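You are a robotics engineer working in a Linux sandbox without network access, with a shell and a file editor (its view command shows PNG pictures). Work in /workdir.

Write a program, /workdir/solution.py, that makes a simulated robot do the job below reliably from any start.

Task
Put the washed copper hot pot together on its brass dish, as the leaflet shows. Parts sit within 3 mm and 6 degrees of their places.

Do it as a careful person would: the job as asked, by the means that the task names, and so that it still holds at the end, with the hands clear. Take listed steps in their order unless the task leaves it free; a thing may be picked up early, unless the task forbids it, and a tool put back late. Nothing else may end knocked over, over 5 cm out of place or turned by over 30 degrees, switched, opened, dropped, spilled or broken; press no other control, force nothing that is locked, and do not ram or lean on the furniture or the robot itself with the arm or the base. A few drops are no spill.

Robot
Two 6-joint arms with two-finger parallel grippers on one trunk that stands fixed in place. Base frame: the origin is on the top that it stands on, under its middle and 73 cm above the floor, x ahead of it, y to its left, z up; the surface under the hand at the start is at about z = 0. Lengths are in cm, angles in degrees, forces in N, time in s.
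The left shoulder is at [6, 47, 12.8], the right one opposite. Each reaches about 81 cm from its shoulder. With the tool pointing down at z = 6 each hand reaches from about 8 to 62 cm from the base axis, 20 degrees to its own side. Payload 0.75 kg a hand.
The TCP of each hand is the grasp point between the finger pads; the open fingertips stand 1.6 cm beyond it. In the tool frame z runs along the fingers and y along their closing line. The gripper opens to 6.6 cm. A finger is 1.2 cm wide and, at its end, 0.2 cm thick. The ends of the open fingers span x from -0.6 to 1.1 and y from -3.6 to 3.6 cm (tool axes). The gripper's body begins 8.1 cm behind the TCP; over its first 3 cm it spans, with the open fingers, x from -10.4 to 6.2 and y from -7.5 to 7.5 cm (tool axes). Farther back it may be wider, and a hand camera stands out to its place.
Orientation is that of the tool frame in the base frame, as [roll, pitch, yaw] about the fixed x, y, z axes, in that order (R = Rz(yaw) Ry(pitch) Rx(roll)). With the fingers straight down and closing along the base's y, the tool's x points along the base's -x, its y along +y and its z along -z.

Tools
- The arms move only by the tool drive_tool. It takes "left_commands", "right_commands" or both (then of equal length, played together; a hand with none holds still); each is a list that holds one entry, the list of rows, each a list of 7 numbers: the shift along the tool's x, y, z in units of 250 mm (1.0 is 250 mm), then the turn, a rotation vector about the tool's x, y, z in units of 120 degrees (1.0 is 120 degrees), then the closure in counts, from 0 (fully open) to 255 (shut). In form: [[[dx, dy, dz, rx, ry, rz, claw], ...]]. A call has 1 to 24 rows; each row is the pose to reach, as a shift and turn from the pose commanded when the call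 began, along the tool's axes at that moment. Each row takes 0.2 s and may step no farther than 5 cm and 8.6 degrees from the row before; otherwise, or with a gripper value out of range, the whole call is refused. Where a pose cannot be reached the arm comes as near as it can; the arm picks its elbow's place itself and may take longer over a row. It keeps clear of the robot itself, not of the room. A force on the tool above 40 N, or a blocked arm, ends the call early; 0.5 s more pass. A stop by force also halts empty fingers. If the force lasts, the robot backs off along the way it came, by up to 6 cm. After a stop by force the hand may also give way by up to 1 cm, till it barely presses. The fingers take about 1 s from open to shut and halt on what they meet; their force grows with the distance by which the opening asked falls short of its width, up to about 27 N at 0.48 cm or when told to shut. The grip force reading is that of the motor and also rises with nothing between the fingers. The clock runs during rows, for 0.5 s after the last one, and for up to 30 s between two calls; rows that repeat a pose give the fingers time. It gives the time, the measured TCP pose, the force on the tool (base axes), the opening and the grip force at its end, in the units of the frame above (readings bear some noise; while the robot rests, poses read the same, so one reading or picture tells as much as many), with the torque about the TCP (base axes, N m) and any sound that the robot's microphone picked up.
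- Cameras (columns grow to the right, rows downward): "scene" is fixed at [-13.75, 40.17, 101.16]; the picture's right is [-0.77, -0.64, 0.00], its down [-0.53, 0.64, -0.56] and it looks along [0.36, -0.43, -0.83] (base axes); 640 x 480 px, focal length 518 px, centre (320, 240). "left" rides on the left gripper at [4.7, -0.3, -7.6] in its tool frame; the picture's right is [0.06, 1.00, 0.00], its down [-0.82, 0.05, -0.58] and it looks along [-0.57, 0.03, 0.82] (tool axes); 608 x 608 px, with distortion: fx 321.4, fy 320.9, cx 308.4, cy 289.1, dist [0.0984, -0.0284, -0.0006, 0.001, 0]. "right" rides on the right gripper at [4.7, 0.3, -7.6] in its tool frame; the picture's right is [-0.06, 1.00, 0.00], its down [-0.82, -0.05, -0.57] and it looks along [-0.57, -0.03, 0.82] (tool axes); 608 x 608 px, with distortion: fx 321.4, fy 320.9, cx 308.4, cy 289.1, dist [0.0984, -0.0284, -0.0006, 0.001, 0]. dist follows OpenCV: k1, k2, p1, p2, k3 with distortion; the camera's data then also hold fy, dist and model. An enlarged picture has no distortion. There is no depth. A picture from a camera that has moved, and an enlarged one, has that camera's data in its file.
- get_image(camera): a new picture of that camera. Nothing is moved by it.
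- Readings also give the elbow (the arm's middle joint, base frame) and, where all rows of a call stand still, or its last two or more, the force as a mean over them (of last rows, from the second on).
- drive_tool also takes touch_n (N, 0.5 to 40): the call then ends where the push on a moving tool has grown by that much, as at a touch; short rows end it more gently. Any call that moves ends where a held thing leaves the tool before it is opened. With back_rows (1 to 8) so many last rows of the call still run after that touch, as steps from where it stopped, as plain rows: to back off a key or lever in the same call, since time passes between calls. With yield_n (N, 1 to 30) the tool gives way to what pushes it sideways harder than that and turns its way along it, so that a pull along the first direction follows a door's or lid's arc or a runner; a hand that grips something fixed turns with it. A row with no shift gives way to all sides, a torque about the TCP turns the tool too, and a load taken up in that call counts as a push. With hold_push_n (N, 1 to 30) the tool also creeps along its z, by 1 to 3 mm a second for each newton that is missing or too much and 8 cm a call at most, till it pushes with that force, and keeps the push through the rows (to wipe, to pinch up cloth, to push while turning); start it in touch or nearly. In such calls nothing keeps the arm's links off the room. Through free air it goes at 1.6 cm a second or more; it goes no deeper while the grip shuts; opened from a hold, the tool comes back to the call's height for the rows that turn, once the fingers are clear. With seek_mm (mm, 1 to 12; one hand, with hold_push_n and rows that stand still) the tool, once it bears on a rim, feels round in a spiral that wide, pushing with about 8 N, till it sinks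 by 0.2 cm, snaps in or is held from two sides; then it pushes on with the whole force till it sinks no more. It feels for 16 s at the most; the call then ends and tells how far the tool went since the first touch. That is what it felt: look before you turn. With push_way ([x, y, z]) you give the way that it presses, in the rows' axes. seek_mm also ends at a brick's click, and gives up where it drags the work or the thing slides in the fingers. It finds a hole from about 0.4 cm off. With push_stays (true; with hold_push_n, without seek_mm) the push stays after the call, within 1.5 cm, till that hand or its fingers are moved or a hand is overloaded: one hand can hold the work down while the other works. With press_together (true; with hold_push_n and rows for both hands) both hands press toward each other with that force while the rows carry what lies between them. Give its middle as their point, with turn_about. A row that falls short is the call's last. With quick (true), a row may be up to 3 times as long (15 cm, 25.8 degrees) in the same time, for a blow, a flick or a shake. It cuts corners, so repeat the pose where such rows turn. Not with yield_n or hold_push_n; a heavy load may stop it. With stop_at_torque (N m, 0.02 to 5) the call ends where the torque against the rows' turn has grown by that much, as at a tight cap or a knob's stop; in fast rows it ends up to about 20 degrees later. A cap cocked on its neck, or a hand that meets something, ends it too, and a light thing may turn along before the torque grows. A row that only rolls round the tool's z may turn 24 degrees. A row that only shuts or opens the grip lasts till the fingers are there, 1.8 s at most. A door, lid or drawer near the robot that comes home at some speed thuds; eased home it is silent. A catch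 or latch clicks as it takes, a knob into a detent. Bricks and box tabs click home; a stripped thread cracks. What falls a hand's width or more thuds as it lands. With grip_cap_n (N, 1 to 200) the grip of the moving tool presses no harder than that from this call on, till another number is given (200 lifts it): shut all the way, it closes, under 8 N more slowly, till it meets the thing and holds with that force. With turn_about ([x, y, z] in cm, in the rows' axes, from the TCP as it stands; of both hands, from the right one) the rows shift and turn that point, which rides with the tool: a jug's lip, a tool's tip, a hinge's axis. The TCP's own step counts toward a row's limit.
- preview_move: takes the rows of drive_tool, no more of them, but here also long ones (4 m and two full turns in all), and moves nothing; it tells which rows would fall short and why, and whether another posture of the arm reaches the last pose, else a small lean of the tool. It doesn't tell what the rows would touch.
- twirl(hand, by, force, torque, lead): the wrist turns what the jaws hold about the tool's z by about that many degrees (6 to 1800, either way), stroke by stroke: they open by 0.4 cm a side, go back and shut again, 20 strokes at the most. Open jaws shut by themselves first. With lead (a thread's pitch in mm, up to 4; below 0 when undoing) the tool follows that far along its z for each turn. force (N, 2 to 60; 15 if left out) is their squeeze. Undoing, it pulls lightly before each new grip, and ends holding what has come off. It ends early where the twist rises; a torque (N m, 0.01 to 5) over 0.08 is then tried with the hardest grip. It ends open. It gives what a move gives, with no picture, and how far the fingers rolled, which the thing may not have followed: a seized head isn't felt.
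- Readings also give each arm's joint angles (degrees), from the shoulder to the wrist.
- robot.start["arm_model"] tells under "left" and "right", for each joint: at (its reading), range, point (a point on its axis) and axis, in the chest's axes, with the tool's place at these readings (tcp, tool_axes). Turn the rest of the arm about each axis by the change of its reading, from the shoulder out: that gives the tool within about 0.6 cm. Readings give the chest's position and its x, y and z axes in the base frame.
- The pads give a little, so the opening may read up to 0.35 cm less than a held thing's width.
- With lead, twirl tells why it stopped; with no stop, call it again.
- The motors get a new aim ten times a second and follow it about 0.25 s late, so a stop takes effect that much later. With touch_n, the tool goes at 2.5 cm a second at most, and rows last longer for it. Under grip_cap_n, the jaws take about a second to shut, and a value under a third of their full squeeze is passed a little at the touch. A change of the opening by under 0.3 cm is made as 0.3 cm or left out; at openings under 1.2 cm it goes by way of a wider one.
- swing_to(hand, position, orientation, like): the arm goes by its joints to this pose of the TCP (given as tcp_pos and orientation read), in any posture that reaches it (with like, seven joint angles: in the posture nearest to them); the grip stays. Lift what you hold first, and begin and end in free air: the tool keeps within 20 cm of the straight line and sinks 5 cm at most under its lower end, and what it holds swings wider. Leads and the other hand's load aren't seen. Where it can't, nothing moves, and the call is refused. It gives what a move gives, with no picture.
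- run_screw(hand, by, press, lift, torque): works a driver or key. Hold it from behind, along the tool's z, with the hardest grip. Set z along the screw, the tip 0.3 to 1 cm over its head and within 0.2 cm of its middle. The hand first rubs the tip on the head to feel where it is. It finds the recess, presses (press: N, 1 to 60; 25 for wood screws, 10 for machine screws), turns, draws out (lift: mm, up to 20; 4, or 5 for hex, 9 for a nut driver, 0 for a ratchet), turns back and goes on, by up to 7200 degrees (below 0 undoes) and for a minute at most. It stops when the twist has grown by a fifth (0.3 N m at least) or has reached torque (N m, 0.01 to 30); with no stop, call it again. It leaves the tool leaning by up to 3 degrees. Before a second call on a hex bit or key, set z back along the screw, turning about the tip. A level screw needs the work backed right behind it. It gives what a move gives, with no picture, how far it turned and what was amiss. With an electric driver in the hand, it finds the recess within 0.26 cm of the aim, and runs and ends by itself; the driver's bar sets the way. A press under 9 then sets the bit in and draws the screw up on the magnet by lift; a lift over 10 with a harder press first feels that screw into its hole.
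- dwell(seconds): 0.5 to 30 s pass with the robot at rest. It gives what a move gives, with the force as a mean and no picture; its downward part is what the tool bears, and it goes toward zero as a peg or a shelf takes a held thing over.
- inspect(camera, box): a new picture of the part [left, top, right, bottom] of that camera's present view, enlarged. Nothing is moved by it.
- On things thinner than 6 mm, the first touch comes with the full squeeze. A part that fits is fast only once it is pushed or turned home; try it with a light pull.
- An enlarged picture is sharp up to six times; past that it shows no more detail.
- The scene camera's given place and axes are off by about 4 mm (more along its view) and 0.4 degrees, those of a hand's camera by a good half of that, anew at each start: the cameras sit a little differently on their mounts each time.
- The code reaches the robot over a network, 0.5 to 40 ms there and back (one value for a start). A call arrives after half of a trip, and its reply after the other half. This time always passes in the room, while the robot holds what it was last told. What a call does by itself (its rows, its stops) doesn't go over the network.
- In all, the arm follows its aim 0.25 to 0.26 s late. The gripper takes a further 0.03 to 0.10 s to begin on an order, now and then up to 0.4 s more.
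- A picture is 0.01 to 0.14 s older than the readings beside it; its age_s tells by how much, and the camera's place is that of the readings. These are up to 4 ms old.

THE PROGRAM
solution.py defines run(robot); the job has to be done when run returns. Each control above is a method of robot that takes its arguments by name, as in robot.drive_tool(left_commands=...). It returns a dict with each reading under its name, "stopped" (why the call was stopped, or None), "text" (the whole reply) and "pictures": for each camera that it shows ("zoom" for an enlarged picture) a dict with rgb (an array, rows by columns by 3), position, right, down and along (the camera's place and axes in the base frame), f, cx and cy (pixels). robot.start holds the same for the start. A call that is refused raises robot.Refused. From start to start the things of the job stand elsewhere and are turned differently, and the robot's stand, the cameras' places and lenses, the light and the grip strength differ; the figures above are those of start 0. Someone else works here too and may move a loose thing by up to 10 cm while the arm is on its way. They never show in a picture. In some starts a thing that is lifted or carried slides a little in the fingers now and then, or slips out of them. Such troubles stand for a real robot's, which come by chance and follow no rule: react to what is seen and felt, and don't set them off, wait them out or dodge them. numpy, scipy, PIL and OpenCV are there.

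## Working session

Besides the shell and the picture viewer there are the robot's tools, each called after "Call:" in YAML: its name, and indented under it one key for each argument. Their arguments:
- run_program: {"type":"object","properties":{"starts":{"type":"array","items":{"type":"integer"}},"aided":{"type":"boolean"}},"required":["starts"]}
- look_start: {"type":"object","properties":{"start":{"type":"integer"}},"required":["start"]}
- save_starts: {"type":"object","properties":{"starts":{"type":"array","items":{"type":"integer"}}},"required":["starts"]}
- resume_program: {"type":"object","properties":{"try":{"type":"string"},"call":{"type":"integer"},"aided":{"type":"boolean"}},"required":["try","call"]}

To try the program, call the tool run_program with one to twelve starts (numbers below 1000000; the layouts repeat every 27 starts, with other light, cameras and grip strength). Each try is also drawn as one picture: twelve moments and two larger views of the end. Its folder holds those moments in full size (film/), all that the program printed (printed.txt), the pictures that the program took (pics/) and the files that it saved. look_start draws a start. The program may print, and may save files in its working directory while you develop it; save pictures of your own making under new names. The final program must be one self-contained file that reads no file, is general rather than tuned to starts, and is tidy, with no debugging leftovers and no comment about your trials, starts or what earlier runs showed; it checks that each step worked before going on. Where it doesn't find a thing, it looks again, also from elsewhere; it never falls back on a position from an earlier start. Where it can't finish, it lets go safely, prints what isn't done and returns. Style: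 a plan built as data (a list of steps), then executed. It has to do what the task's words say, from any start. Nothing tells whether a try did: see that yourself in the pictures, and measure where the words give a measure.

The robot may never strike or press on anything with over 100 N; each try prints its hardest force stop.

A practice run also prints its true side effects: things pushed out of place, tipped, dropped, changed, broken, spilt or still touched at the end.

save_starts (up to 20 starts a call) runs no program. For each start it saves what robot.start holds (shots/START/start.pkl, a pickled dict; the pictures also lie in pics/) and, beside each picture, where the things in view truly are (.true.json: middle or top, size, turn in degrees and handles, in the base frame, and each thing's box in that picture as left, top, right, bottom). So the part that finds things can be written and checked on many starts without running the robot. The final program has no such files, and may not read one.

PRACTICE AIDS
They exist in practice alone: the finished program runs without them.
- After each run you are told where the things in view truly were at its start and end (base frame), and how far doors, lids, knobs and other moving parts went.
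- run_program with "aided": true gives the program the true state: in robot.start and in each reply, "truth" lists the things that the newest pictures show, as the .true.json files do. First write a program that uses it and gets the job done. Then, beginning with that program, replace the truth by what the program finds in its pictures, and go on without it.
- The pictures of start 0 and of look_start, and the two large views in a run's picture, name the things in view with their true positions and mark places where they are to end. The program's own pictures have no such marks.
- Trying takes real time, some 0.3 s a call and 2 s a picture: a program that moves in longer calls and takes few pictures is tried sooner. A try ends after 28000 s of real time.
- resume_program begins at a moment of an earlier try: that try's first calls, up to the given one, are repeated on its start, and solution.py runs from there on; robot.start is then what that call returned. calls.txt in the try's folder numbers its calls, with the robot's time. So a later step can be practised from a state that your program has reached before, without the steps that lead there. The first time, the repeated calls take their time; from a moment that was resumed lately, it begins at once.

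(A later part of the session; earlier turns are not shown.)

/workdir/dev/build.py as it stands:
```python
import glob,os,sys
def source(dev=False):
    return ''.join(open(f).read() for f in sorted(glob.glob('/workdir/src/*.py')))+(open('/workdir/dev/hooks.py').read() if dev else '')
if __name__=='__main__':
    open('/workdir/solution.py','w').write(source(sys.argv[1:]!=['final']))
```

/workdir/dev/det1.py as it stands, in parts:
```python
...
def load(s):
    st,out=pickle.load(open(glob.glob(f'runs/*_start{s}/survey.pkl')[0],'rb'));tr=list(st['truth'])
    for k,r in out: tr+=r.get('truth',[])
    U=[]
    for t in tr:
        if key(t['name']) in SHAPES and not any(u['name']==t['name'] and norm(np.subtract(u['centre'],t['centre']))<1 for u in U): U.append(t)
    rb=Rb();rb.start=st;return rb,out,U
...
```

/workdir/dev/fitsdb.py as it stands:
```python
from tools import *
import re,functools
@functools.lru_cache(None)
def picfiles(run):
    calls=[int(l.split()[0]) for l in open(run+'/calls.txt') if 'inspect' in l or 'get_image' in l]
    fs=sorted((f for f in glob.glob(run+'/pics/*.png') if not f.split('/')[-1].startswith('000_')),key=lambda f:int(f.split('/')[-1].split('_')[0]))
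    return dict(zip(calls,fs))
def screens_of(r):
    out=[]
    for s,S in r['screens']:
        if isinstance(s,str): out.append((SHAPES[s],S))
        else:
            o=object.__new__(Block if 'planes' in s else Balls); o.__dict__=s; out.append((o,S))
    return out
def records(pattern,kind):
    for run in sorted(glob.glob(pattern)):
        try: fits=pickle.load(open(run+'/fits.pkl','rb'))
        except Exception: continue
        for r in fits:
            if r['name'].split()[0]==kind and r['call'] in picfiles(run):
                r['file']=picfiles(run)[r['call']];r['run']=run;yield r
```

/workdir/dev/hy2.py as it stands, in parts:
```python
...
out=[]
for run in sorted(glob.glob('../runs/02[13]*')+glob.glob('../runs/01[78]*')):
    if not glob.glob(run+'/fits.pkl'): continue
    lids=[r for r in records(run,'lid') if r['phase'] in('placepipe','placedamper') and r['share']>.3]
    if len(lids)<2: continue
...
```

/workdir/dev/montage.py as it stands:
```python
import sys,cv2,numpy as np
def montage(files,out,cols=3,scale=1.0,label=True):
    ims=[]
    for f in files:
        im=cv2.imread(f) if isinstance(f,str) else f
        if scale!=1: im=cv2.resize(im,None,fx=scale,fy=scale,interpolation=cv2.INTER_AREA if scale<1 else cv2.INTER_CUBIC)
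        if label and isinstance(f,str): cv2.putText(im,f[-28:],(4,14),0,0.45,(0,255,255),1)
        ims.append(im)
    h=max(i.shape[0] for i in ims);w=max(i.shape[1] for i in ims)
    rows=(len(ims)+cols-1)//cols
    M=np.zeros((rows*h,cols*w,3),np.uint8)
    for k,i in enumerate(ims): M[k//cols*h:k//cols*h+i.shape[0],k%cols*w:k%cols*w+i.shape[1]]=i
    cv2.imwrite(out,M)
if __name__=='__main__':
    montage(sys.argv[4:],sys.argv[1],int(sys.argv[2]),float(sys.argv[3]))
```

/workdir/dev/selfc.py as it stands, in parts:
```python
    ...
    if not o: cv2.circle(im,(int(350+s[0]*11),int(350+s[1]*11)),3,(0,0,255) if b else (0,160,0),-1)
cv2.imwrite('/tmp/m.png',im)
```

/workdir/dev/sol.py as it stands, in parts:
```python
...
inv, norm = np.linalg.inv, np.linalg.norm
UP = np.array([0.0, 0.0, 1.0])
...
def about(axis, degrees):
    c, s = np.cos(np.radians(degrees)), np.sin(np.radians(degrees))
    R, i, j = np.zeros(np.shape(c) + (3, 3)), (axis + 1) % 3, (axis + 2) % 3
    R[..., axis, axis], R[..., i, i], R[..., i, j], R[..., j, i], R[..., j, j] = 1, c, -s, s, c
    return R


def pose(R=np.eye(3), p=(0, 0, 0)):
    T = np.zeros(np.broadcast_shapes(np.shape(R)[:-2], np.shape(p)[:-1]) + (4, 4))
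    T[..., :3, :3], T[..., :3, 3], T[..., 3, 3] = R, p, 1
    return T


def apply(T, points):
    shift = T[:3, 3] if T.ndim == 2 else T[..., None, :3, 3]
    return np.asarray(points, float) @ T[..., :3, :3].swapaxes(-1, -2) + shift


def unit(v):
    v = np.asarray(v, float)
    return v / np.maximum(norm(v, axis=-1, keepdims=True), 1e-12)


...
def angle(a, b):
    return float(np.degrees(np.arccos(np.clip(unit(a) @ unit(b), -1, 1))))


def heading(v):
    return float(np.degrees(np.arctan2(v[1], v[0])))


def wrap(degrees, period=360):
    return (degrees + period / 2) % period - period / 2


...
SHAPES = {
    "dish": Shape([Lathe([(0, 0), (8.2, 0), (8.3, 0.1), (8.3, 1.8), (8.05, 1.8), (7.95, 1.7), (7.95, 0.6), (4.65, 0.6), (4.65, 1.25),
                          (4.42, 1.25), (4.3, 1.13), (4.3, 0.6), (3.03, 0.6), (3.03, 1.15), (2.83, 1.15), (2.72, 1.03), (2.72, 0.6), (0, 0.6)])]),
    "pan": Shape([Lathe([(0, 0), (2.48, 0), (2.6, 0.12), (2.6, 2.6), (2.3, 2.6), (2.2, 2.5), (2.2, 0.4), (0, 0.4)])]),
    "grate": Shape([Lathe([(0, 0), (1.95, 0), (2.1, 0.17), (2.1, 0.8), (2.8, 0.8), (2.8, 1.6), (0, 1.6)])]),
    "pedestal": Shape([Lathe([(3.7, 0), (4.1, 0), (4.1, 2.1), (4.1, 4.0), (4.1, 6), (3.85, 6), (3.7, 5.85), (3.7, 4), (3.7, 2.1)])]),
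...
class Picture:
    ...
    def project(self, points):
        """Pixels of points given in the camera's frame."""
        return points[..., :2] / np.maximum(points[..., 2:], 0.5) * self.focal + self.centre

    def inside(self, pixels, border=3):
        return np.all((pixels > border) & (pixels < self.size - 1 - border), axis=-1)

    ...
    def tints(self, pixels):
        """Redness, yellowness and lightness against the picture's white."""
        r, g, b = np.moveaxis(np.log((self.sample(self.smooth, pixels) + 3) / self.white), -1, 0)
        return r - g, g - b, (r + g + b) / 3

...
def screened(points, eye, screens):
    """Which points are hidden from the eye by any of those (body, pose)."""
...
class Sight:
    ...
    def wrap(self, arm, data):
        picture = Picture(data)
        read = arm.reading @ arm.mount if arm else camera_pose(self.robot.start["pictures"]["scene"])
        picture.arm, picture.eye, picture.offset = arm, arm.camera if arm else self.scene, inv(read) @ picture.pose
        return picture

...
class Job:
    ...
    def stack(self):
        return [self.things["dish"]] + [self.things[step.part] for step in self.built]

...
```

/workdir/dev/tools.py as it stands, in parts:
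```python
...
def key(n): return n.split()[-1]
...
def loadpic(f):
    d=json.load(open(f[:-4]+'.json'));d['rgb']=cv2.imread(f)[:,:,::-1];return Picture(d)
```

```bash
cd /workdir/dev; cat > hy3.py <<'E'
from tools import *
out=pickle.load(open('/tmp/hy.pkl','rb'));yaws=np.arange(-90,90)
rows=[]
for o in out:
    score=gaussian_filter1d(o['hit'].sum(1)/o['seen'].sum(1).clip(14),1.5,mode='wrap');b=score.argmax();best=yaws[b]
    ok=score.max()>max(.4,2*score[abs(wrap(yaws-best,180))>15].max())
    hits=gaussian_filter1d(o['hit'].sum(1).astype(float),1.5,mode='wrap')[b]
    h=o['hit'][b].reshape(2,-1).sum(1)
    rows.append((ok,hits,o['seen'][b].sum(),wrap(o['err0']+best,180),o['err0'],o['steep'],h.min(),score.max(),score[90]))
R=np.array(rows,float);ok=R[:,0]>0
print(ok.sum(),'of',len(R))
for lo,hi in((0,8),(8,10),(10,12),(12,15),(15,20),(20,50)):
    m=ok&(R[:,1]>=lo)&(R[:,1]<hi);e=R[m,3];print(lo,hi,m.sum(),'med',np.median(e).round(1),'p90',np.percentile(abs(e),90).round(1),'max',abs(e).max().round(1))
print('both handles',(ok&(R[:,6]>=3)).sum(),np.percentile(abs(R[ok&(R[:,6]>=3),3]),[50,90,100]))
print('one handle',(ok&(R[:,6]<3)).sum(),np.percentile(abs(R[ok&(R[:,6]<3),3]),[50,90,100]))
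for o,r in zip(out,R):
    if r[0] and abs(r[3])>3.5: print(o['run'][8:],o['call'],r[1:])
import collections
d=collections.defaultdict(list)
for o,r in zip(out,R): d[o['run'][8:]].append(r)
for k,v in d.items(): v=np.array(v);print(k,len(v),'err0 first',v[:8,4].round(1),'good',[(round(a[3],1),int(a[1])) for a in v[:10] if a[0]])
E
timeout 100 python3 hy3.py | sed 's/np.float64//g'
```

```text
206 of 584
0 8 25 med -0.1 p90 4.0 max 6.1
8 10 19 med -0.4 p90 5.5 max 8.2
10 12 35 med -0.7 p90 1.4 max 2.1
12 15 25 med 0.4 p90 1.4 max 1.8
15 20 61 med 0.1 p90 2.4 max 2.9
20 50 41 med 0.6 p90 2.3 max 2.5
both handles 126 [0.74 2.36 8.23]
one handle 80 [0.86 2.28 6.08]
023_start208 530 [ 6.15  8.   -3.6  -0.6  36.17  0.    0.44  0.41]
023_start214 212 [ 8.91 14.   -8.23  1.77 46.13  4.    0.63  0.15]
023_start214 370 [ 8.86 13.   -7.47  1.53 45.94  3.    0.62  0.2 ]
023_start215 206 [ 9.36 12.   -4.95 64.05 47.05  0.    0.67  0.  ]
023_start215 211 [ 7.52 13.   -6.08 63.92 49.52  0.    0.54  0.  ]
023_start215 216 [ 9.47 12.   -4.07 63.93 45.91  0.    0.68  0.  ]
023_start215 220 [ 7.48 11.   -5.22 63.78 47.22  0.    0.53  0.  ]
023_start215 226 [ 7.75 11.   -4.28 63.72 42.73  0.    0.55  0.  ]
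018_start202 17 err0 first [0.6 0.6 0.4 0.6 0.5 0.5 0.3 0.3] good [((0.6), 28), ((0.4), 27), ((0.5), 27), ((0.3), 27), ((0.3), 26)]
018_start203 17 err0 first [-1.5 -1.4 -1.9 -1.8 -2.  -1.9 -1.9 -1.9] good [((1.5), 19), ((1.1), 17), ((1.0), 18), ((1.1), 18), ((1.1), 18)]
021_start200 16 err0 first [1.5 1.8 1.5 1.4 0.7 1.  0.6 0.8] good [((2.5), 26), ((2.5), 25), ((2.4), 25), ((1.7), 25), ((1.6), 25), ((-0.7), 7)]
021_start201 16 err0 first [ 0.4  0.2  0.1 -0.   0.3  0.1  0.3  0.4] good [((0.4), 11), ((0.1), 11), ((0.3), 11), ((0.3), 11), ((0.2), 13)]
021_start204 17 err0 first [-0.6 -0.6 -0.6 -0.6 -0.6 -0.6 -0.5 -0.5] good []
021_start205 20 err0 first [4.6 4.9 4.7 0.5 0.  0.2 0.2 0.2] good [((-1.4), 16), ((-1.3), 12), ((0.0), 12), ((0.2), 12), ((0.2), 12), ((-0.6), 9)]
021_start206 15 err0 first [-0.6 -0.7 -0.6 -0.5 -0.5 -0.4 -0.5 -0.5] good [((-0.6), 6), ((-1.5), 7), ((-1.5), 7)]
021_start207 18 err0 first [-1.1 -0.7 -0.5 -0.5 -0.4 -0.4 -0.3  0.2] good [((-1.1), 6), ((1.2), 8)]
021_start208 44 err0 first [-0.5 -0.7 -0.8 -0.8 -1.  -0.9 -1.1 -1.1] good []
021_start209 22 err0 first [-1.  -0.2 -0.6 -0.6 -0.4 -0.5 -0.4 -0.4] good [((0.0), 8), ((-0.6), 8), ((-0.4), 9), ((-0.4), 9), ((-0.3), 9)]
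023_start204 16 err0 first [-0.1 -0.1 -0.2 -0.1 -0.1 -0.1 -0.2 -0.1] good [((-0.1), 6), ((0.9), 21)]
023_start208 87 err0 first [-6.7 -6.7 -6.9 -6.9 -6.9 -7.  -6.9 -7. ] good []
023_start210 17 err0 first [-0.9 -1.3 -0.7 -0.6 -0.7 -0.7 -0.7 -0.6] good [((-0.9), 23), ((-1.3), 9), ((-0.7), 22), ((-0.7), 18), ((-0.7), 18), ((0.4), 12), ((-0.2), 15)]
023_start211 14 err0 first [1.5 1.3 1.2 1.2 1.1 1.1 1.1 1.1] good [((0.5), 7), ((1.2), 11), ((1.1), 11), ((1.1), 10), ((-1.1), 11), ((-0.8), 11)]
023_start212 14 err0 first [-1.4 -1.5 -1.1 -1.1 -1.1 -1.1 -1.  -1. ] good [((-1.4), 10), ((-2.1), 10), ((-2.1), 10), ((-1.0), 10), ((0.0), 20)]
023_start213 21 err0 first [1.5 1.9 1.9 1.9 2.  2.  2.  1.9] good [((-0.2), 23)]
023_start214 73 err0 first [4.5 4.5 4.3 1.7 1.6 1.7 1.5 1.8] good [((1.5), 20), ((1.3), 17), ((1.6), 17), ((1.5), 17), ((-8.2), 8), ((1.6), 17), ((0.6), 6)]
023_start215 105 err0 first [64.1 63.9 64.1 63.9 63.9 63.9 63.9 63.7] good [((-2.9), 15), ((-2.1), 11), ((-4.9), 9), ((-1.1), 11), ((-6.1), 7), ((-1.1), 11), ((-4.1), 9), ((-1.3), 11), ((-5.2), 7), ((-0.4), 11)]
023_start216 18 err0 first [0.4 0.2 0.2 0.3 0.2 0.2 0.4 0.3] good [((0.4), 16), ((0.2), 14), ((0.2), 13), ((0.4), 13), ((0.4), 13)]
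023_start217 17 err0 first [-0.3 -0.4 -0.4 -0.3 -0.3 -0.3 -0.3 -0.3] good [((-2.4), 6)]
```

```bash
cd /workdir; for s in 215 208; do grep "fit . pot\|handle\|ADOPT pot\|PICK pot\|PLACE pot\|PICK lid" runs/023_start$s/log.txt | head -42 | cut -c1-150; echo; done
```

```text
[6]    fit s pot OK  0.56/502/1.0 step [-0.04  0.05  0.03] [0. 0. 0.] chi 0.1 sd 6.59
[6]    handle yaw -8
[6]  ADOPT pot scene [ 38.77 -35.11   5.34] tilt 0
[9]    fit l pot OK  0.52/501/1.0 step [-0.87  0.07 -0.25] [ 1.   0.2 -2.6] chi 1.9 sd 0.71
[9]    handle yaw -7
[18]    fit r pot OK  0.58/517/1.0 step [ 0.29 -0.26  0.24] [-0.3  0.  -0.2] chi 1.0 sd 0.50
[18]    handle yaw 5
[21]    fit l pot OK  0.42/422/1.0 step [-0.07 -0.1  -0.03] [ 0.2  0.  -0.2] chi 0.8 sd 0.21
[21]    handle yaw 3
[70]    fit s pot OK  0.59/510/1.0 step [-0.11  0.13  0.11] [-0.3 -0.1  1.4] chi 1.0 sd 0.24
[70]    handle yaw 2
[70]    fit s pot OK  0.58/510/1.0 step [-0.1   0.12  0.09] [-0.2 -0.1  1.4] chi 0.9 sd 0.24
[70]    handle yaw 2
[70]    fit s pot OK  0.57/296/0.6 step [ 0.02  0.   -0.01] [-0.1  0.1  1. ] chi 0.6 sd 0.24
[70]    handle yaw 2
[107]    fit s pot BAD 0.04/510/1.0 step [-0.    0.01  0.  ] [-0.1 -0.   1.3] chi 0.5 sd 0.24
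[107]    fit s pot BAD 0.04/508/1.0 step [-0.   -0.    0.01] [ 0.1 -0.1 -0. ] chi 0.2 sd 0.24
[107]    fit s pot BAD 0.05/294/0.6 step [-0.02  0.01 -0.01] [-0.1 -0.   1.6] chi 0.6 sd 0.24
[107]    fit s pot OK  0.55/365/0.7 step [ 0.44 -0.47 -0.33] [-0.2 -0.1 -0.5] chi 0.7 sd 6.55
[107]    handle yaw -70
[107]  ADOPT pot scene [ 41.66 -29.47   6.15] tilt 1
[148]    fit s pot OK  0.56/471/0.9 step [ 0.15 -0.16 -0.11] [-0.2 -0.2 -2. ] chi 0.6 sd 0.39
[148]    handle yaw -68
[148]    fit s pot OK  0.54/508/1.0 step [ 0.15 -0.14 -0.1 ] [-0.2 -0.1 -3.1] chi 0.6 sd 0.39
[148]    handle yaw -67
[148]    fit s pot OK  0.57/362/0.7 step [ 0.13 -0.14 -0.1 ] [-0.  -0.  -0.9] chi 0.3 sd 0.39
[148]    handle yaw -69
[148]    fit s pot OK  0.53/240/0.5 step [ 0.05 -0.05 -0.04] [ 0.  -0.1  2.3] chi 0.3 sd 0.40
[148]    handle yaw -72
[148] PICK pot right lean -20 [ 41.63 -29.42   1.19] tilt 1 q [ 16.  18.  96.  24.  60. -79.] t 306.3
[150]    fit r pot OK  0.67/439/0.8 step [ 0.75 -0.83 -0.25] [-0.4 -0.1 -0.1] chi 2.0 sd 0.45 0.67 0.67
[153]    fit r pot OK  0.68/347/0.7 step [-0.01 -0.01 -0.05] [-0.1  0.   0. ] chi 0.3 sd 0.21 0.68 0.68
[157] PLACE pot right
[161]    fit l pot OK  0.53/150/0.7 step [ 0.02 -0.12 -0.28] [ 0.3 -0.6  0. ] chi 1.1 sd 0.29 0.53 0.56
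[162]    fit r pot OK  0.62/266/0.6 step [-0.05 -0.09  0.02] [-0.3 -0.1 -0. ] chi 0.8 sd 0.15
[167]    fit l pot OK  0.47/295/0.8 step [ 0.   -0.05  0.23] [-0.1  0.2  0.1] chi 1.6 sd 0.15 0.47 0.47
[167]    handle yaw -80
[168]    fit r pot OK  0.63/258/0.5 step [0.02 0.06 0.14] [ 0.1 -0.4 -0. ] chi 2.0 sd 0.08
[170]    fit l pot OK  0.53/368/0.9 step [ 0.02  0.01 -0.  ] [-0.4  0.1 -3.1] chi 0.9 sd 0.14 0.53 0.52
[171]    fit r pot OK  0.64/259/0.5 step [-0.05  0.    0.  ] [ 0.3  0.1 -0.1] chi 0.8 sd 0.08
[174]    fit l pot OK  0.52/371/1.0 step [-0.   -0.03 -0.02] [ 0.1  0.  -1.9] chi 0.4 sd 0.19 0.52 0.52
[175]    fit r pot OK  0.69/335/0.6 step [-0.03  0.02  0.07] [ 0.4 -0.  -0.1] chi 0.9 sd 0.14

[19]    fit r pot OK  0.63/510/1.0 step [-0.12 -0.04  0.07] [-0.1  0.2  0.1] chi 0.2 sd 6.55
[19]    handle yaw 71
[19]  ADOPT pot right [ 39.89 -35.38   5.76] tilt 1
[23]    fit l pot OK  0.49/490/1.0 step [-0.15 -0.13 -0.32] [-0.1 -0.4 -3.2] chi 1.2 sd 0.47
[23]    handle yaw 74
[26]    fit l pot OK  0.54/408/0.8 step [ 0.12 -0.07 -0.08] [-0.4 -0.2  0.1] chi 1.2 sd 0.20
[59]    fit s pot OK  0.63/247/0.5 step [-0.12 -0.14  0.23] [ 0.3  0.1 -0.2] chi 1.1 sd 0.30
[59]    handle yaw 75
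[59]    fit s pot OK  0.69/244/0.4 step [-0.17 -0.19  0.32] [ 0.4  0.1 -0.2] chi 1.3 sd 0.29
[61]    fit r pot OK  0.58/454/1.0 step [ 0.03 -0.01  0.21] [-0.2 -0.3  0.9] chi 0.8 sd 0.25
[72]    fit s pot OK  0.69/219/0.4 step [-0.14 -0.16  0.24] [ 0.4  0.1 -1.1] chi 1.3 sd 0.29
[72]    fit s pot OK  0.67/219/0.4 step [-0.16 -0.17  0.28] [ 0.4  0.1 -1. ] chi 1.4 sd 0.29
[75]    fit l pot OK  0.53/467/1.0 step [ 0.02  0.04 -0.06] [ 0.1 -0.   1. ] chi 0.6 sd 0.26
[75]    handle yaw 1
[77]    fit l pot OK  0.53/461/1.0 step [ 0.03 -0.08 -0.05] [-0.2  0.   0.1] chi 0.8 sd 0.19
[110]    fit s pot OK  0.69/235/0.4 step [-0.15 -0.15  0.22] [ 0.4  0.1 -1.7] chi 1.9 sd 0.29
[110]    fit s pot OK  0.67/235/0.4 step [-0.16 -0.16  0.24] [ 0.4  0.1 -1.7] chi 1.9 sd 0.29
[165]    fit s pot OK  0.70/230/0.4 step [-0.15 -0.17  0.24] [ 0.4  0.1 -1.6] chi 1.9 sd 0.29
[165]    fit s pot OK  0.67/230/0.4 step [-0.17 -0.17  0.27] [ 0.4  0.1 -1.7] chi 2.0 sd 0.29
[165] PICK pot right lean -50 [ 40.16 -35.08   0.9 ] tilt 0 q [ 43.  23. 104. -52.  74. 127.] t 322.5
[167]    fit r pot OK  0.76/269/0.5 step [-0.09  0.12  0.13] [ 0.1 -0.   0.1] chi 0.8 sd 0.29 0.76 0.75
[167]    handle yaw -4
[170]    fit r pot OK  0.72/161/0.3 step [-0.01 -0.06 -0.06] [-0.1  0.1 -0.1] chi 0.4 sd 0.24 0.72 0.72
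[174] PLACE pot right
[180]    fit l pot OK  0.64/316/0.8 step [ 0.39  0.44 -0.38] [ 3.8 -2.4  3.4] chi 2.9 sd 0.31 0.64 0.64
[180]    handle yaw -5
[181]    fit r pot OK  0.60/232/0.5 step [ 0.24  0.2  -0.16] [-0.4 -0.4  0.3] chi 2.2 sd 0.16
[186]    fit l pot OK  0.57/430/0.9 step [0.11 0.18 0.32] [0.7 0.  0.6] chi 2.2 sd 0.18 0.57 0.58
[187]    fit r pot OK  0.62/224/0.5 step [0.07 0.11 0.18] [-0.  -0.4  0. ] chi 2.5 sd 0.09
[190]    fit l pot OK  0.57/438/0.9 step [0.02 0.05 0.04] [0.  0.1 0.4] chi 0.5 sd 0.13 0.57 0.58
[191]    fit r pot OK  0.63/217/0.4 step [-0.01  0.    0.  ] [-0.  -0.2  0. ] chi 0.4 sd 0.07
[194]    fit l pot OK  0.54/442/0.9 step [ 0.09  0.12 -0.01] [ 0.9 -0.4 -0.2] chi 1.3 sd 0.14 0.54 0.56
[195]    fit r pot OK  0.64/220/0.5 step [ 0.02  0.05 -0.03] [ 0.1 -0.2 -0. ] chi 0.9 sd 0.08
[197]    fit l pot OK  0.58/429/0.9 step [ 0.08  0.15 -0.02] [ 1.3 -0.6 -0.2] chi 1.5 sd 0.15 0.58 0.59
[198]    fit r pot OK  0.64/222/0.5 step [0.08 0.11 0.03] [ 0.2 -0.3  0. ] chi 1.7 sd 0.08
[205]    fit l pot OK  0.57/449/0.9 step [0.03 0.06 0.02] [0.2 0.  0.6] chi 0.6 sd 0.15 0.57 0.58
[206]    fit r pot OK  0.65/221/0.5 step [0.   0.   0.01] [-0.  -0.1  0. ] chi 0.3 sd 0.08
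[209]    fit l pot OK  0.56/460/1.0 step [0.02 0.05 0.04] [0.  0.  0.1] chi 0.5 sd 0.14 0.56 0.58
[210]    fit r pot OK  0.65/222/0.5 step [-0.   -0.02 -0.05] [-0.  -0.1 -0. ] chi 0.7 sd 0.08
[213]    fit l pot OK  0.58/485/1.0 step [ 0.02  0.05 -0.14] [-0.4  0.4 -3.5] chi 1.0 sd 0.19 0.58 0.60
[214]    fit r pot OK  0.75/163/0.3 step [-0.07 -0.07  0.04] [-0.  -0.1 -0. ] chi 0.9 sd 0.14
[214]    handle yaw 2
```

```bash
cd /workdir/dev; cat > hy4.py <<'E'
from fitsdb import *
ims=[]
for run,calls in (('../runs/023_start208',(26,61,186,213,214)),('../runs/023_start215',(150,170,175)),('../runs/021_start204',None),('../runs/021_start208',None)):
    rs=list(records(run,'pot'))
    rs=[r for r in rs if r['call'] in calls] if calls else [r for r in rs if r['phase']=='placelid1'][:2]
    for r in rs:
        pic=loadpic(r['file']);h,w=pic.rgb.shape[:2]
        g=np.stack(np.meshgrid(np.arange(w),np.arange(h)),-1);red,yel,l=pic.tints(g)
        im=(255*(pic.rgb[:,:,::-1]/255.)**.65).astype(np.uint8);m=(yel>.25)&(yel>1.5*red)
        im[m&((g[...,0]+g[...,1])%2==0)]=(255,0,0)
        cv2.putText(im,run[8:]+' '+str(r['call']),(5,25),0,.8,(0,0,255),2);ims.append(cv2.resize(im,(480,480),interpolation=cv2.INTER_AREA))
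while len(ims)%4: ims.append(ims[0]*0)
cv2.imwrite('/tmp/m.png',np.vstack([np.hstack(ims[i:i+4]) for i in range(0,len(ims),4)]))
E
timeout 200 python3 hy4.py
```

```text
(no output)
```

View /tmp/m.png

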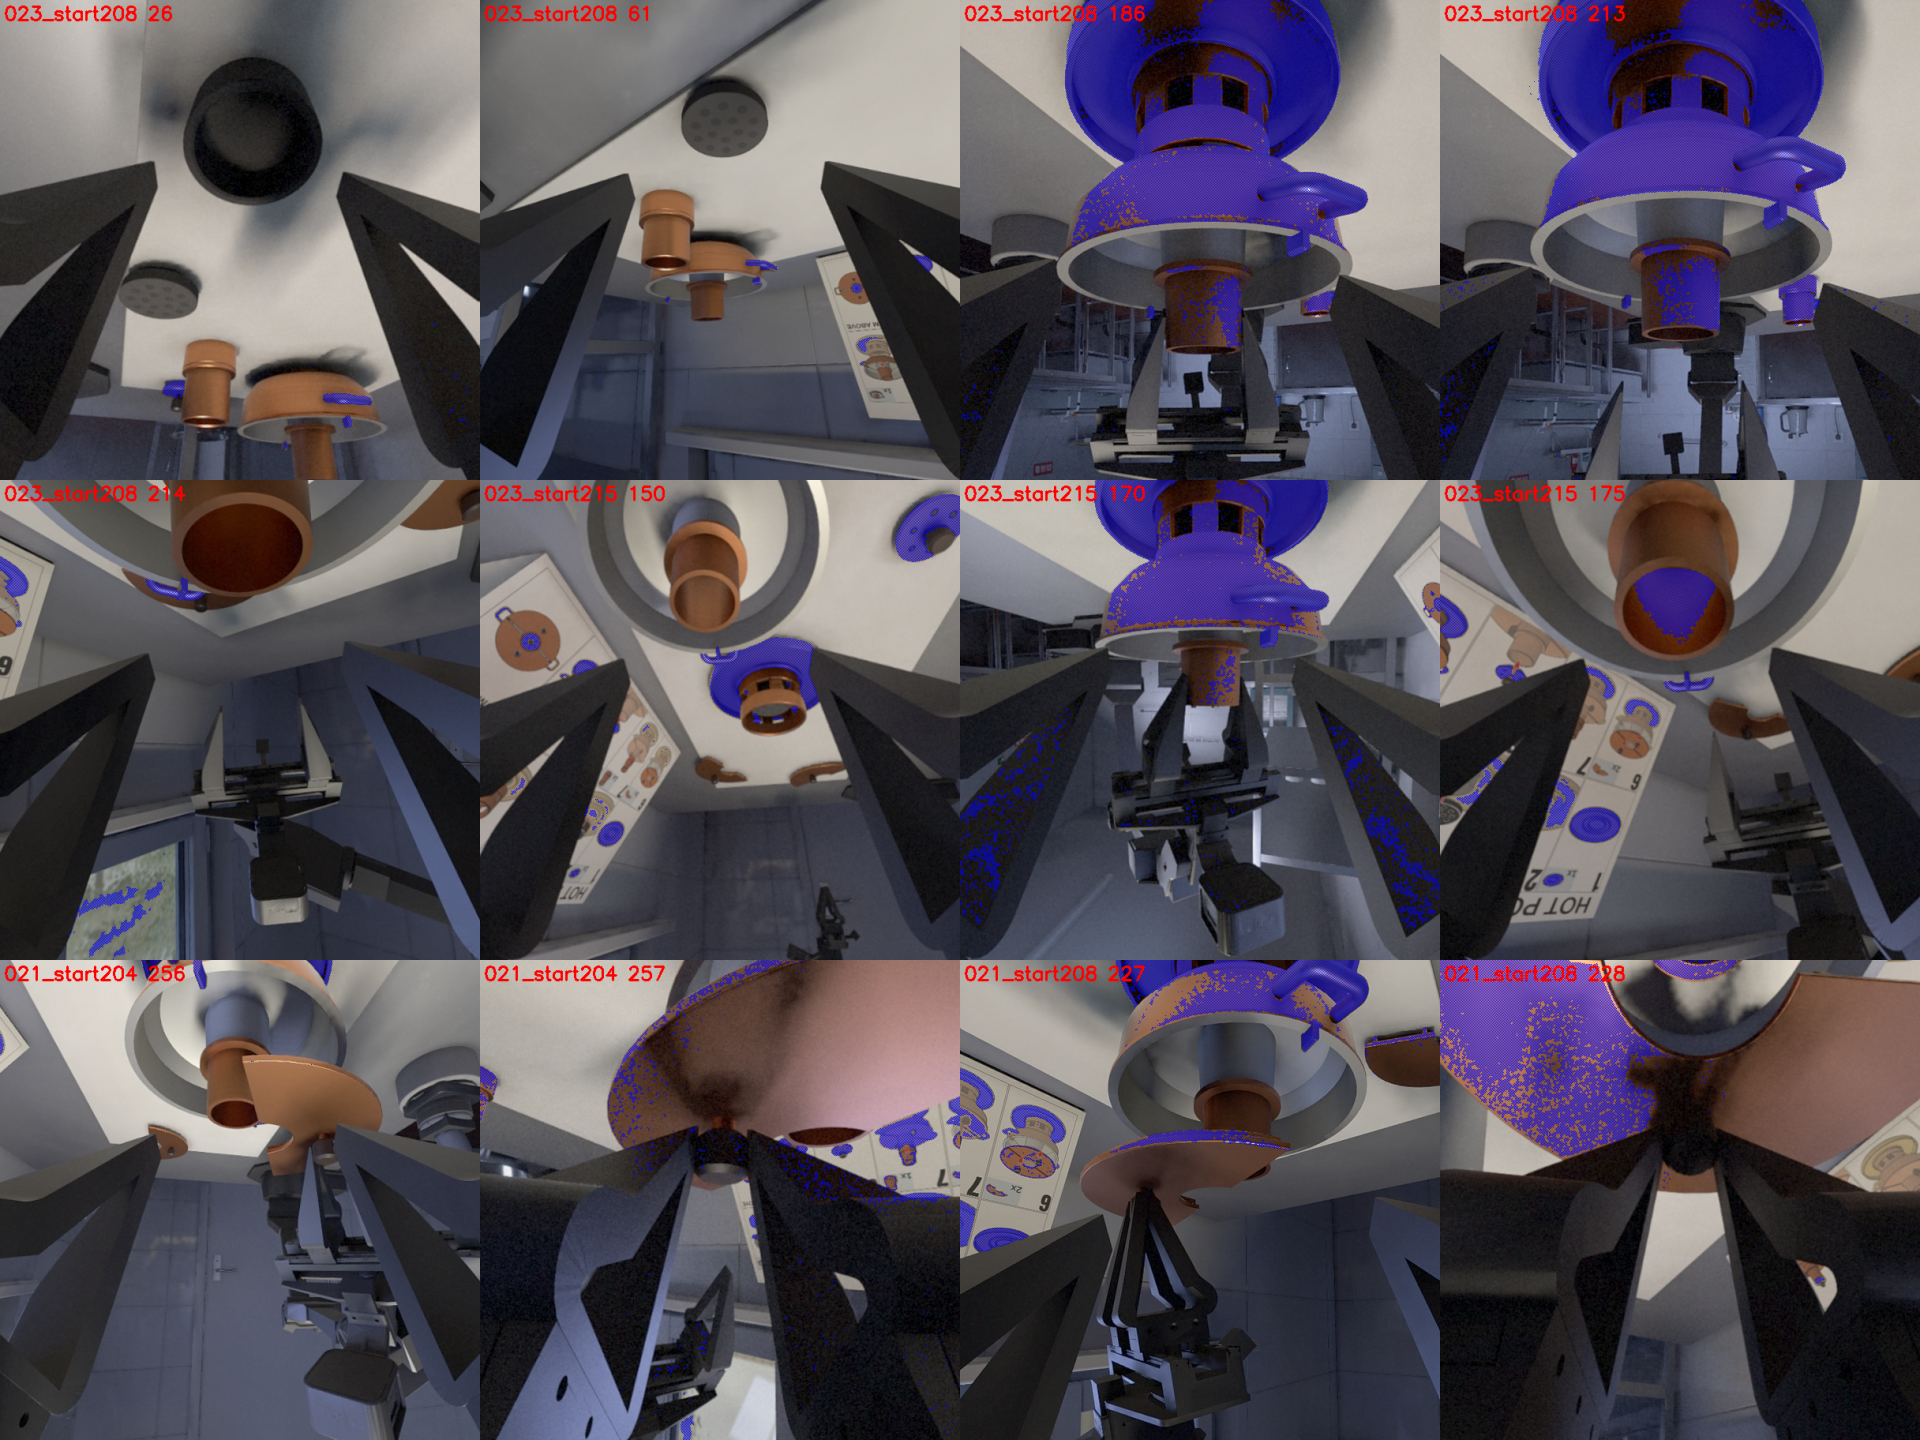

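```bash
cd /workdir/dev; ls; ls ../shots/0/pics; cat > hy5.py <<'E'
from fitsdb import *
def tints(picture, camera, shape, T, screens):
    yaws, eye, along = np.arange(-90, 90), camera[:3, 3], np.linspace(0.15, 1, 7)[:, None]
    turned = T @ pose(about(2, yaws))
    points = apply(turned, np.vstack([a + along * (b - a) for a, b, _ in shape.rods]))
    ends = apply(turned, np.repeat([a for a, _, _ in shape.rods], len(along), axis=0))
    across = 0.65 * unit(np.cross(points - ends, eye - points))
    pixels = picture.project(apply(inv(camera), [points, points + across, points - across]))
    seen = picture.inside(pixels).all(axis=0)
    seen[seen] = ~screened(points[seen], eye, screens + [(shape, T)])
    return seen, np.array([picture.tints(p) for p in pixels],np.float16)
out=[]
for run in sorted(glob.glob('../runs/02[13]*')+glob.glob('../runs/01[78]*')):
    if not glob.glob(run+'/fits.pkl'): continue
    n=int(run.split('start')[1])%27
    tr=[t for t in json.load(open(f'../shots/{n}/pics/000_scene.true.json'))['things'] if key(t['name'])=='pot'] if isinstance(json.load(open(f'../shots/{n}/pics/000_scene.true.json')),dict) else [t for t in json.load(open(f'../shots/{n}/pics/000_scene.true.json')) if key(t['name'])=='pot']
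    lids=[r for r in records(run,'lid') if r['phase'] in('placepipe','placedamper') and r['share']>.3]
    ref=None
    if len(lids)>=2: h=np.array([heading(r['T'][:3,0]) for r in lids]);ref=h[0]+np.median(wrap(h-h[0],180))
    for r in records(run,'pot'):
        if r['phase'].startswith('placelid') or r['phase'].startswith('picklid'): want=ref
        elif tr and r['T'][2,3]<2 and norm(r['T'][:2,3]-tr[0]['centre'][:2])<1.8: want=tr[0]['yaw']
        else: continue
        if want is None: continue
        pic=loadpic(r['file']);seen,t=tints(pic,r['cam'],SHAPES['pot'],r['T'],screens_of(r))
        out.append(dict(run=run,call=r['call'],phase=r['phase'],file=r['file'],err0=wrap(heading(r['T'][:3,0])-want,180),seen=seen,t=t,steep=angle(r['T'][:3,3]+5*UP-r['cam'][:3,3],-UP),dist=norm(r['T'][:3,3]-r['cam'][:3,3])))
pickle.dump(out,open('/tmp/hy.pkl','wb'));print(len(out))
E
export OMP_NUM_THREADS=1; timeout 570 python3 hy5.py
```

```text
__pycache__
an1.py
an2.py
an3.py
an4.py
arm.py
armerr.pkl
armerr.py
build.py
cal.pkl
cal2.py
calib.py
det1.py
det2.py
det_a.pkl
det_b.pkl
ed.py
exp1.py
fing.py
fing2.py
fing3.py
fitsdb.py
hooks.py
hy2.py
hy3.py
hy4.py
jl.py
kin.py
leaf.png
m1.png
m2.png
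m3.png
montage.py
plantest.py
res.pkl
seats.py
selfc.py
selfc2.py
selfc3.py
show1.py
show2.py
sol.py
sum.sh
t1.py
t2.py
t3.py
tools.py
truth.pkl
yaw1.py
yaw2.py
yaw3.py
000_left.json
000_left.png
000_left.true.json
000_right.json
000_right.png
000_right.true.json
000_scene.json
000_scene.png
000_scene.true.json
715
```

```bash
cd /workdir/dev; cat > hy6.py <<'E'
from tools import *
out=pickle.load(open('/tmp/hy.pkl','rb'));yaws=np.arange(-90,90)
def binary(t):
    on,l,r=((y>.25)&(y>1.5*rd) for rd,y,_ in t);return on&~l&~r
def ridge(k,s,floor=.15):
    def f(t):
        b=t[:,1]-k*t[:,0];return ((b[0]-np.maximum(b[1],b[2]))/s).clip(0,1)*((t[0,1]>floor)&(t[0,1]>1.4*t[0,0]))
    return f
for name,f in (('bin',binary),('r1/.15',ridge(1,.15)),('r1.5/.15',ridge(1.5,.15)),('r1.5/.25',ridge(1.5,.25)),('r2/.2',ridge(2,.2)),('r1/.25',ridge(1,.25))):
  for pen in (0,.2):
    rows=[]
    for o in out:
        hit=f(o['t'].astype(float))*o['seen']
        s=gaussian_filter1d(hit.sum(1)-pen*o['seen'].sum(1),1.5,mode='wrap');b=s.argmax();best=yaws[b]
        rival=s[abs(wrap(yaws-best,180))>15].max()
        rows.append((s[b],rival,wrap(o['err0']+best,180),o['steep'],o['dist']))
    R=np.array(rows);txt=f'{name:9}{pen}'
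    for need in (5,7,9):
        ok=R[:,0]-R[:,1].clip(0)>need;e=abs(R[ok,2]);st=(R[:,3]<50)&(R[:,4]>28)
        txt+=f' | >{need}: n {ok.sum()} steep {(ok&st).sum()}/{st.sum()} p90 {np.percentile(e,90):.1f} >4: {(e>4).sum()} >10: {(e>10).sum()}'
    print(txt)
f=ridge(1.5,.15)
for o in out:
    hit=f(o['t'].astype(float))*o['seen'];s=gaussian_filter1d(hit.sum(1),1.5,mode='wrap');b=s.argmax();best=yaws[b];rival=s[abs(wrap(yaws-best,180))>15].max();e=wrap(o['err0']+best,180)
    if s[b]-rival>7 and abs(e)>4: print(o['run'][8:],o['call'],o['phase'],round(s[b],1),round(rival,1),round(e,1),round(o['steep']),round(o['dist']))
E
timeout 300 python3 hy6.py
```

```text
bin      0 | >5: n 286 steep 2/7 p90 3.0 >4: 11 >10: 0 | >7: n 213 steep 1/7 p90 2.8 >4: 6 >10: 0 | >9: n 173 steep 1/7 p90 3.2 >4: 6 >10: 0
bin      0.2 | >5: n 294 steep 2/7 p90 2.4 >4: 8 >10: 0 | >7: n 220 steep 2/7 p90 2.4 >4: 3 >10: 0 | >9: n 170 steep 1/7 p90 2.4 >4: 2 >10: 0
r1/.15   0 | >5: n 331 steep 2/7 p90 2.9 >4: 13 >10: 2 | >7: n 278 steep 1/7 p90 2.8 >4: 6 >10: 0 | >9: n 222 steep 1/7 p90 2.9 >4: 5 >10: 0
r1/.15   0.2 | >5: n 350 steep 2/7 p90 2.8 >4: 13 >10: 2 | >7: n 293 steep 2/7 p90 2.7 >4: 7 >10: 2 | >9: n 225 steep 1/7 p90 2.8 >4: 4 >10: 0
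r1.5/.15 0 | >5: n 329 steep 2/7 p90 2.7 >4: 13 >10: 2 | >7: n 276 steep 1/7 p90 2.5 >4: 5 >10: 0 | >9: n 204 steep 1/7 p90 2.4 >4: 3 >10: 0
r1.5/.15 0.2 | >5: n 346 steep 2/7 p90 2.6 >4: 11 >10: 2 | >7: n 280 steep 1/7 p90 2.5 >4: 4 >10: 1 | >9: n 207 steep 1/7 p90 2.4 >4: 1 >10: 0
r1.5/.25 0 | >5: n 319 steep 1/7 p90 2.5 >4: 9 >10: 2 | >7: n 273 steep 1/7 p90 2.4 >4: 5 >10: 0 | >9: n 195 steep 1/7 p90 2.1 >4: 2 >10: 0
r1.5/.25 0.2 | >5: n 338 steep 2/7 p90 2.5 >4: 9 >10: 2 | >7: n 276 steep 1/7 p90 2.5 >4: 6 >10: 1 | >9: n 201 steep 1/7 p90 2.1 >4: 2 >10: 0
r2/.2    0 | >5: n 315 steep 1/7 p90 2.5 >4: 10 >10: 2 | >7: n 259 steep 1/7 p90 2.4 >4: 5 >10: 0 | >9: n 177 steep 1/7 p90 2.0 >4: 0 >10: 0
r2/.2    0.2 | >5: n 324 steep 1/7 p90 2.5 >4: 9 >10: 1 | >7: n 246 steep 1/7 p90 2.4 >4: 5 >10: 0 | >9: n 160 steep 1/7 p90 1.9 >4: 0 >10: 0
r1/.25   0 | >5: n 332 steep 2/7 p90 2.8 >4: 10 >10: 2 | >7: n 274 steep 1/7 p90 2.7 >4: 3 >10: 0 | >9: n 213 steep 1/7 p90 2.8 >4: 3 >10: 0
r1/.25   0.2 | >5: n 346 steep 2/7 p90 2.8 >4: 9 >10: 2 | >7: n 285 steep 1/7 p90 2.6 >4: 3 >10: 1 | >9: n 214 steep 1/7 p90 2.8 >4: 2 >10: 0
023_start214 253 placelid1 16.0 7.2 4.4 68 32
023_start214 275 placelid1 16.0 6.6 4.3 68 32
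023_start214 281 placelid1 15.8 7.0 4.1 68 31
023_start215 198 placelid1 15.7 6.1 -4.9 59 32
023_start215 205 placelid1 16.9 5.1 -5.1 59 32
```

```bash
cd /workdir; awk -F'[][]' '$2>=436 && $2<=492' runs/023_start214/log.txt | grep -v "   fit\|grip " | cut -c1-200; echo;  awk -F'[][]' '$2>=517 && $2<=530' runs/023_start215/log.txt | grep -v "   fit\|grip " | cut -c1-200; echo; awk -F'[][]' '$2>=56 && $2<=64' runs/023_start204/log.txt | grep -v "   fit\|grip " | cut -c1-250;  echo; awk -F'[][]' '$2>=22 && $2<=40' runs/023_start216/log.txt | cut -c1-200
```

```text
[438] PICK lid 2 right lean -10 [20.86  1.2   0.67] tilt 1 q [70. 48. 60. -5. 64. 44.] t 814.9
[438]   route right 27 to [23.57  2.55 12.69] zmax 27.0 q [72. 41. 56. -5. 76. 45.]
[444]   settle 3 calls, off [ 0.05  0.14 -0.38] 0.1 sag [ 0.01 -1.38 -0.12  0.9  -0.15 -0.27]
[446]   settle 0 calls, off [ 0.17  0.07 -0.48] 0.3 sag [ 0.01 -1.38 -0.12  0.9  -0.15 -0.27]
[447]   glide off [0.07 0.08 0.49] lag-sag [ 0.03  0.64 -0.24  0.05  0.34 -0.2 ]
[448]   settle 1 calls, off [0.04 0.01 0.15] 0.4 sag [ 0.05 -1.24 -0.22  0.86 -0.03 -0.35]
[451]   settle 1 calls, off [-0.03 -0.03  0.05] 0.3 sag [-0.02 -1.31 -0.43  0.97 -0.19 -0.49]
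[451] PLACE lid 2 right
[451] TROUBLE in route no clear way for the right arm
[451] RECOVER
[454] SETDOWN [ 40.77 -25.5    0.8 ]
[454] TROUBLE in route no clear way for the right arm
[454] RECOVER
[457] SETDOWN [ 40.27 -29.29   0.8 ]
[457] TROUBLE in route no clear way for the right arm
[457] RECOVER
[460] SETDOWN [ 38.6  -27.67   0.8 ]
[460]   route right 61 to [ 41.17 -32.12   6.91] zmax 21.3 q [27. 22. 96. -9. 62. 93.]
[466]   settle 2 calls, off [ 0.01 -0.1  -0.12] 0.3 sag [-0.02 -0.39 -0.06  0.44 -0.   -0.39]
[467]   glide off [ 0.13 -0.04  0.44] lag-sag [ 0.09  0.51  0.23  0.07 -0.37  0.07]
[467]   release
[470] SURVEY
[470]   route right 16 to [ 27.   -46.98  25.81] zmax 25.8 q [ -1. -16.  99.   2.  98.  -1.]
[475] PICK lid 2 right lean 0 [ 38.76 -27.7    0.43] tilt 0 q [21. 26. 98.  2. 56. 82.] t 894.8
[475]   route right 16 to [ 41.3  -32.3   12.34] zmax 24.8 q [21. 18. 90.  2. 72. 82.]
[479]   settle 2 calls, off [-0.08  0.02 -0.33] 0.4 sag [ 0.14 -0.49  0.23  0.31  0.05 -0.12]
[481]   settle 0 calls, off [-0.15  0.03 -0.34] 1.0 sag [ 0.14 -0.49  0.23  0.31  0.05 -0.12]
[482]   glide off [-0.1   0.03  0.13] lag-sag [-0.17  0.25 -0.08  0.19 -0.19 -0.36]
[482]   settle 0 calls, off [-0.1   0.03  0.13] 0.2 sag [ 0.14 -0.49  0.23  0.31  0.05 -0.12]
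[485]   settle 1 calls, off [-0.14  0.05 -0.03] 0.3 sag [-0.1  -0.43  0.07  0.52  0.   -0.36]
[485] PLACE lid 2 right
[485]   route right 21 to [ 35.83 -17.99  21.08] zmax 21.1 q [ 43.  22.  67.   2.  90. 101.]
[486]   route left 28 to [24.9  -7.07 20.84] zmax 26.1 q [-81.  32.  67.  44.  52. -60.]
[490]   watch None rel [-0.01  1.66  6.4 ] tilt 0.8 yaw 1.6 sd [0.05 0.05 0.05] misfit [1.73 6.52]
[491]   settle 1 calls, off [ 0.09 -0.01  0.  ] 0.3 sag [-0.15 -0.6  -0.1   0.76 -0.04 -0.19]

[518]   watch None rel [ 0.   -0.06  0.92] tilt 7.6 yaw -1.6 sd [0.07 0.04 0.04] misfit [0.13 2.05]
[519]   glide off [-0.05  0.    0.02] lag-sag [-0.07  0.09 -0.12  0.03  0.06  0.01]
[519] TROUBLE in place the lid 2 did not go down into its seat
[519] RECOVER
[520] SETDOWN [23.81  3.17  0.8 ]
[520] TROUBLE in route no clear way for the right arm
[520] RECOVER
[521] SETDOWN [22.6   3.67  0.8 ]
[521] TROUBLE in route no clear way for the right arm
[521] RECOVER
[522] SETDOWN [ 42.4  -27.17   0.8 ]
[522]   route right 41 to [ 41.2  -31.87   6.89] zmax 24.2 q [ 36.  28.  92. -27.  72. 122.]
[527]   settle 2 calls, off [0.12 0.06 0.09] 0.4 sag [-0.01 -0.26  0.24 -0.48 -0.06  0.31]
[528]   glide off [ 0.13 -0.02  0.53] lag-sag [ 0.03  0.55  0.29  0.12 -0.56  0.1 ]
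[528]   release

[56]   glide off [0.04 0.1  0.42] lag-sag [-0.05  0.64  0.13  0.18 -0.29 -0.46]
[62] TEXT stopped in row 3 (right hand): the force on the tool passed its limit at 40 N (the reading []
[62] TROUBLE in glide the right arm was stopped on its way
[62] RECOVER
[63] SURVEY
[63]   route right 21 to [ 27.01 -47.01  25.82] zmax 25.8 q [ -1. -17.  99.  -1.  97.   4.]

[23]   settle 1 calls, off [-0.   -0.04 -0.39] 0.4 sag [ 0.06 -1.39 -0.08  0.81 -0.1  -0.37]
[23] PLACE pan right
[23]   route right 22 to [ 42.66 -14.55   7.42] zmax 9.0 q [41. 35. 76. -2. 59. -1.]
[24]   route left 26 to [42.17  2.02 14.84] zmax 25.5 q [-39.  37.  71. -52.  47.  80.]
[26]   grip 6.6 -> 6.6
[27]    fit l dish OK  0.40/783/0.9 step [-0.4  -0.14 -0.26] [0.3 0.5 0.2] chi 1.0 sd 0.47
[27]    fit l pan OK  0.44/290/0.7 step [-0.4  -0.54 -0.5 ] [-0.4 -0.4 -0.1] chi 2.2 sd 0.36 0.44 0.45
[28]    fit r dish OK  0.47/394/0.4 step [-0.04 -0.16 -0.19] [-0.2  0.4  0.3] chi 1.5 sd 0.19
[28]    fit r pan OK  0.34/456/0.9 step [ 0.02  0.02 -0.1 ] [ 0.2  0.2 -0. ] chi 1.3 sd 0.12
[28]   watch None rel [-0.2   0.39  4.18] tilt 1.5 yaw -48.6 sd [0.05 0.05 0.04] misfit [0.43 4.25]
[30]   settle 2 calls, off [-0.11 -0.02  0.03] 0.3 sag [-0.15 -0.8   0.08  0.55 -0.37 -0.43]
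[33]   settle 2 calls, off [ 0.08 -0.04 -0.11] 0.3 sag [ 0.05 -0.81  0.2   0.43 -0.4  -0.26]
[34]    fit l dish OK  0.36/629/0.7 step [-0.03  0.04 -0.03] [-0.   0.2  0. ] chi 1.4 sd 0.08
[34]    fit l pan OK  0.39/292/0.7 step [ 0.05 -0.08  0.08] [ 0.3 -0.1  0. ] chi 0.9 sd 0.20 0.39 0.39
[35]    fit r dish OK  0.48/395/0.4 step [ 0.08 -0.1   0.05] [-0.1  0.1  0.2] chi 1.6 sd 0.10
[35]    fit r pan BAD 0.30/455/0.9 step [0.03 0.2  0.05] [ 0.1 -0.  -0. ] chi 2.2 sd 0.08
[35]   watch None rel [0.14 0.05 1.02] tilt 0.3 yaw -47.2 sd [0.03 0.09 0.05] misfit [0.14 1.04]
[36]   glide off [ 0.14 -0.19  0.6 ] lag-sag [ 0.17  0.7   0.05  0.3  -0.43 -0.06]
[37]   glide off [ 0.1  -0.3   0.76] lag-sag [ 0.32  1.01 -0.13  0.05 -0.58  0.11]
[38]    fit l dish OK  0.36/626/0.7 step [ 0.01  0.03 -0.02] [-0.1  0.1 -0. ] chi 1.0 sd 0.07
[38]    fit l pan BAD 0.19/219/0.5 step [ 0.06 -0.    0.01] [ 1.2 -1.7  0. ] chi 1.6 sd 0.19 0.19 0.30
[39]    fit r dish OK  0.46/373/0.4 step [ 0.03 -0.06  0.03] [0.1 0.2 0.2] chi 1.0 sd 0.08
[39]    fit r pan BAD 0.21/454/0.9 step [0.11 0.3  0.13] [ 2.8 -0.6 -0. ] chi 3.3 sd 0.13 0.21 0.28
[39] TROUBLE in watch the pan was not seen over its seat
[39] RECOVER
[39]   grip 6.6 -> 6.6
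[39]   grip 6.6 -> 6.6
[40] SETDOWN [ 29.56 -12.     0.8 ]
[40]   route right 14 to [ 29.78 -11.63   6.85] zmax 9.1 q [57. 25. 93. -4. 53.  7.]
```

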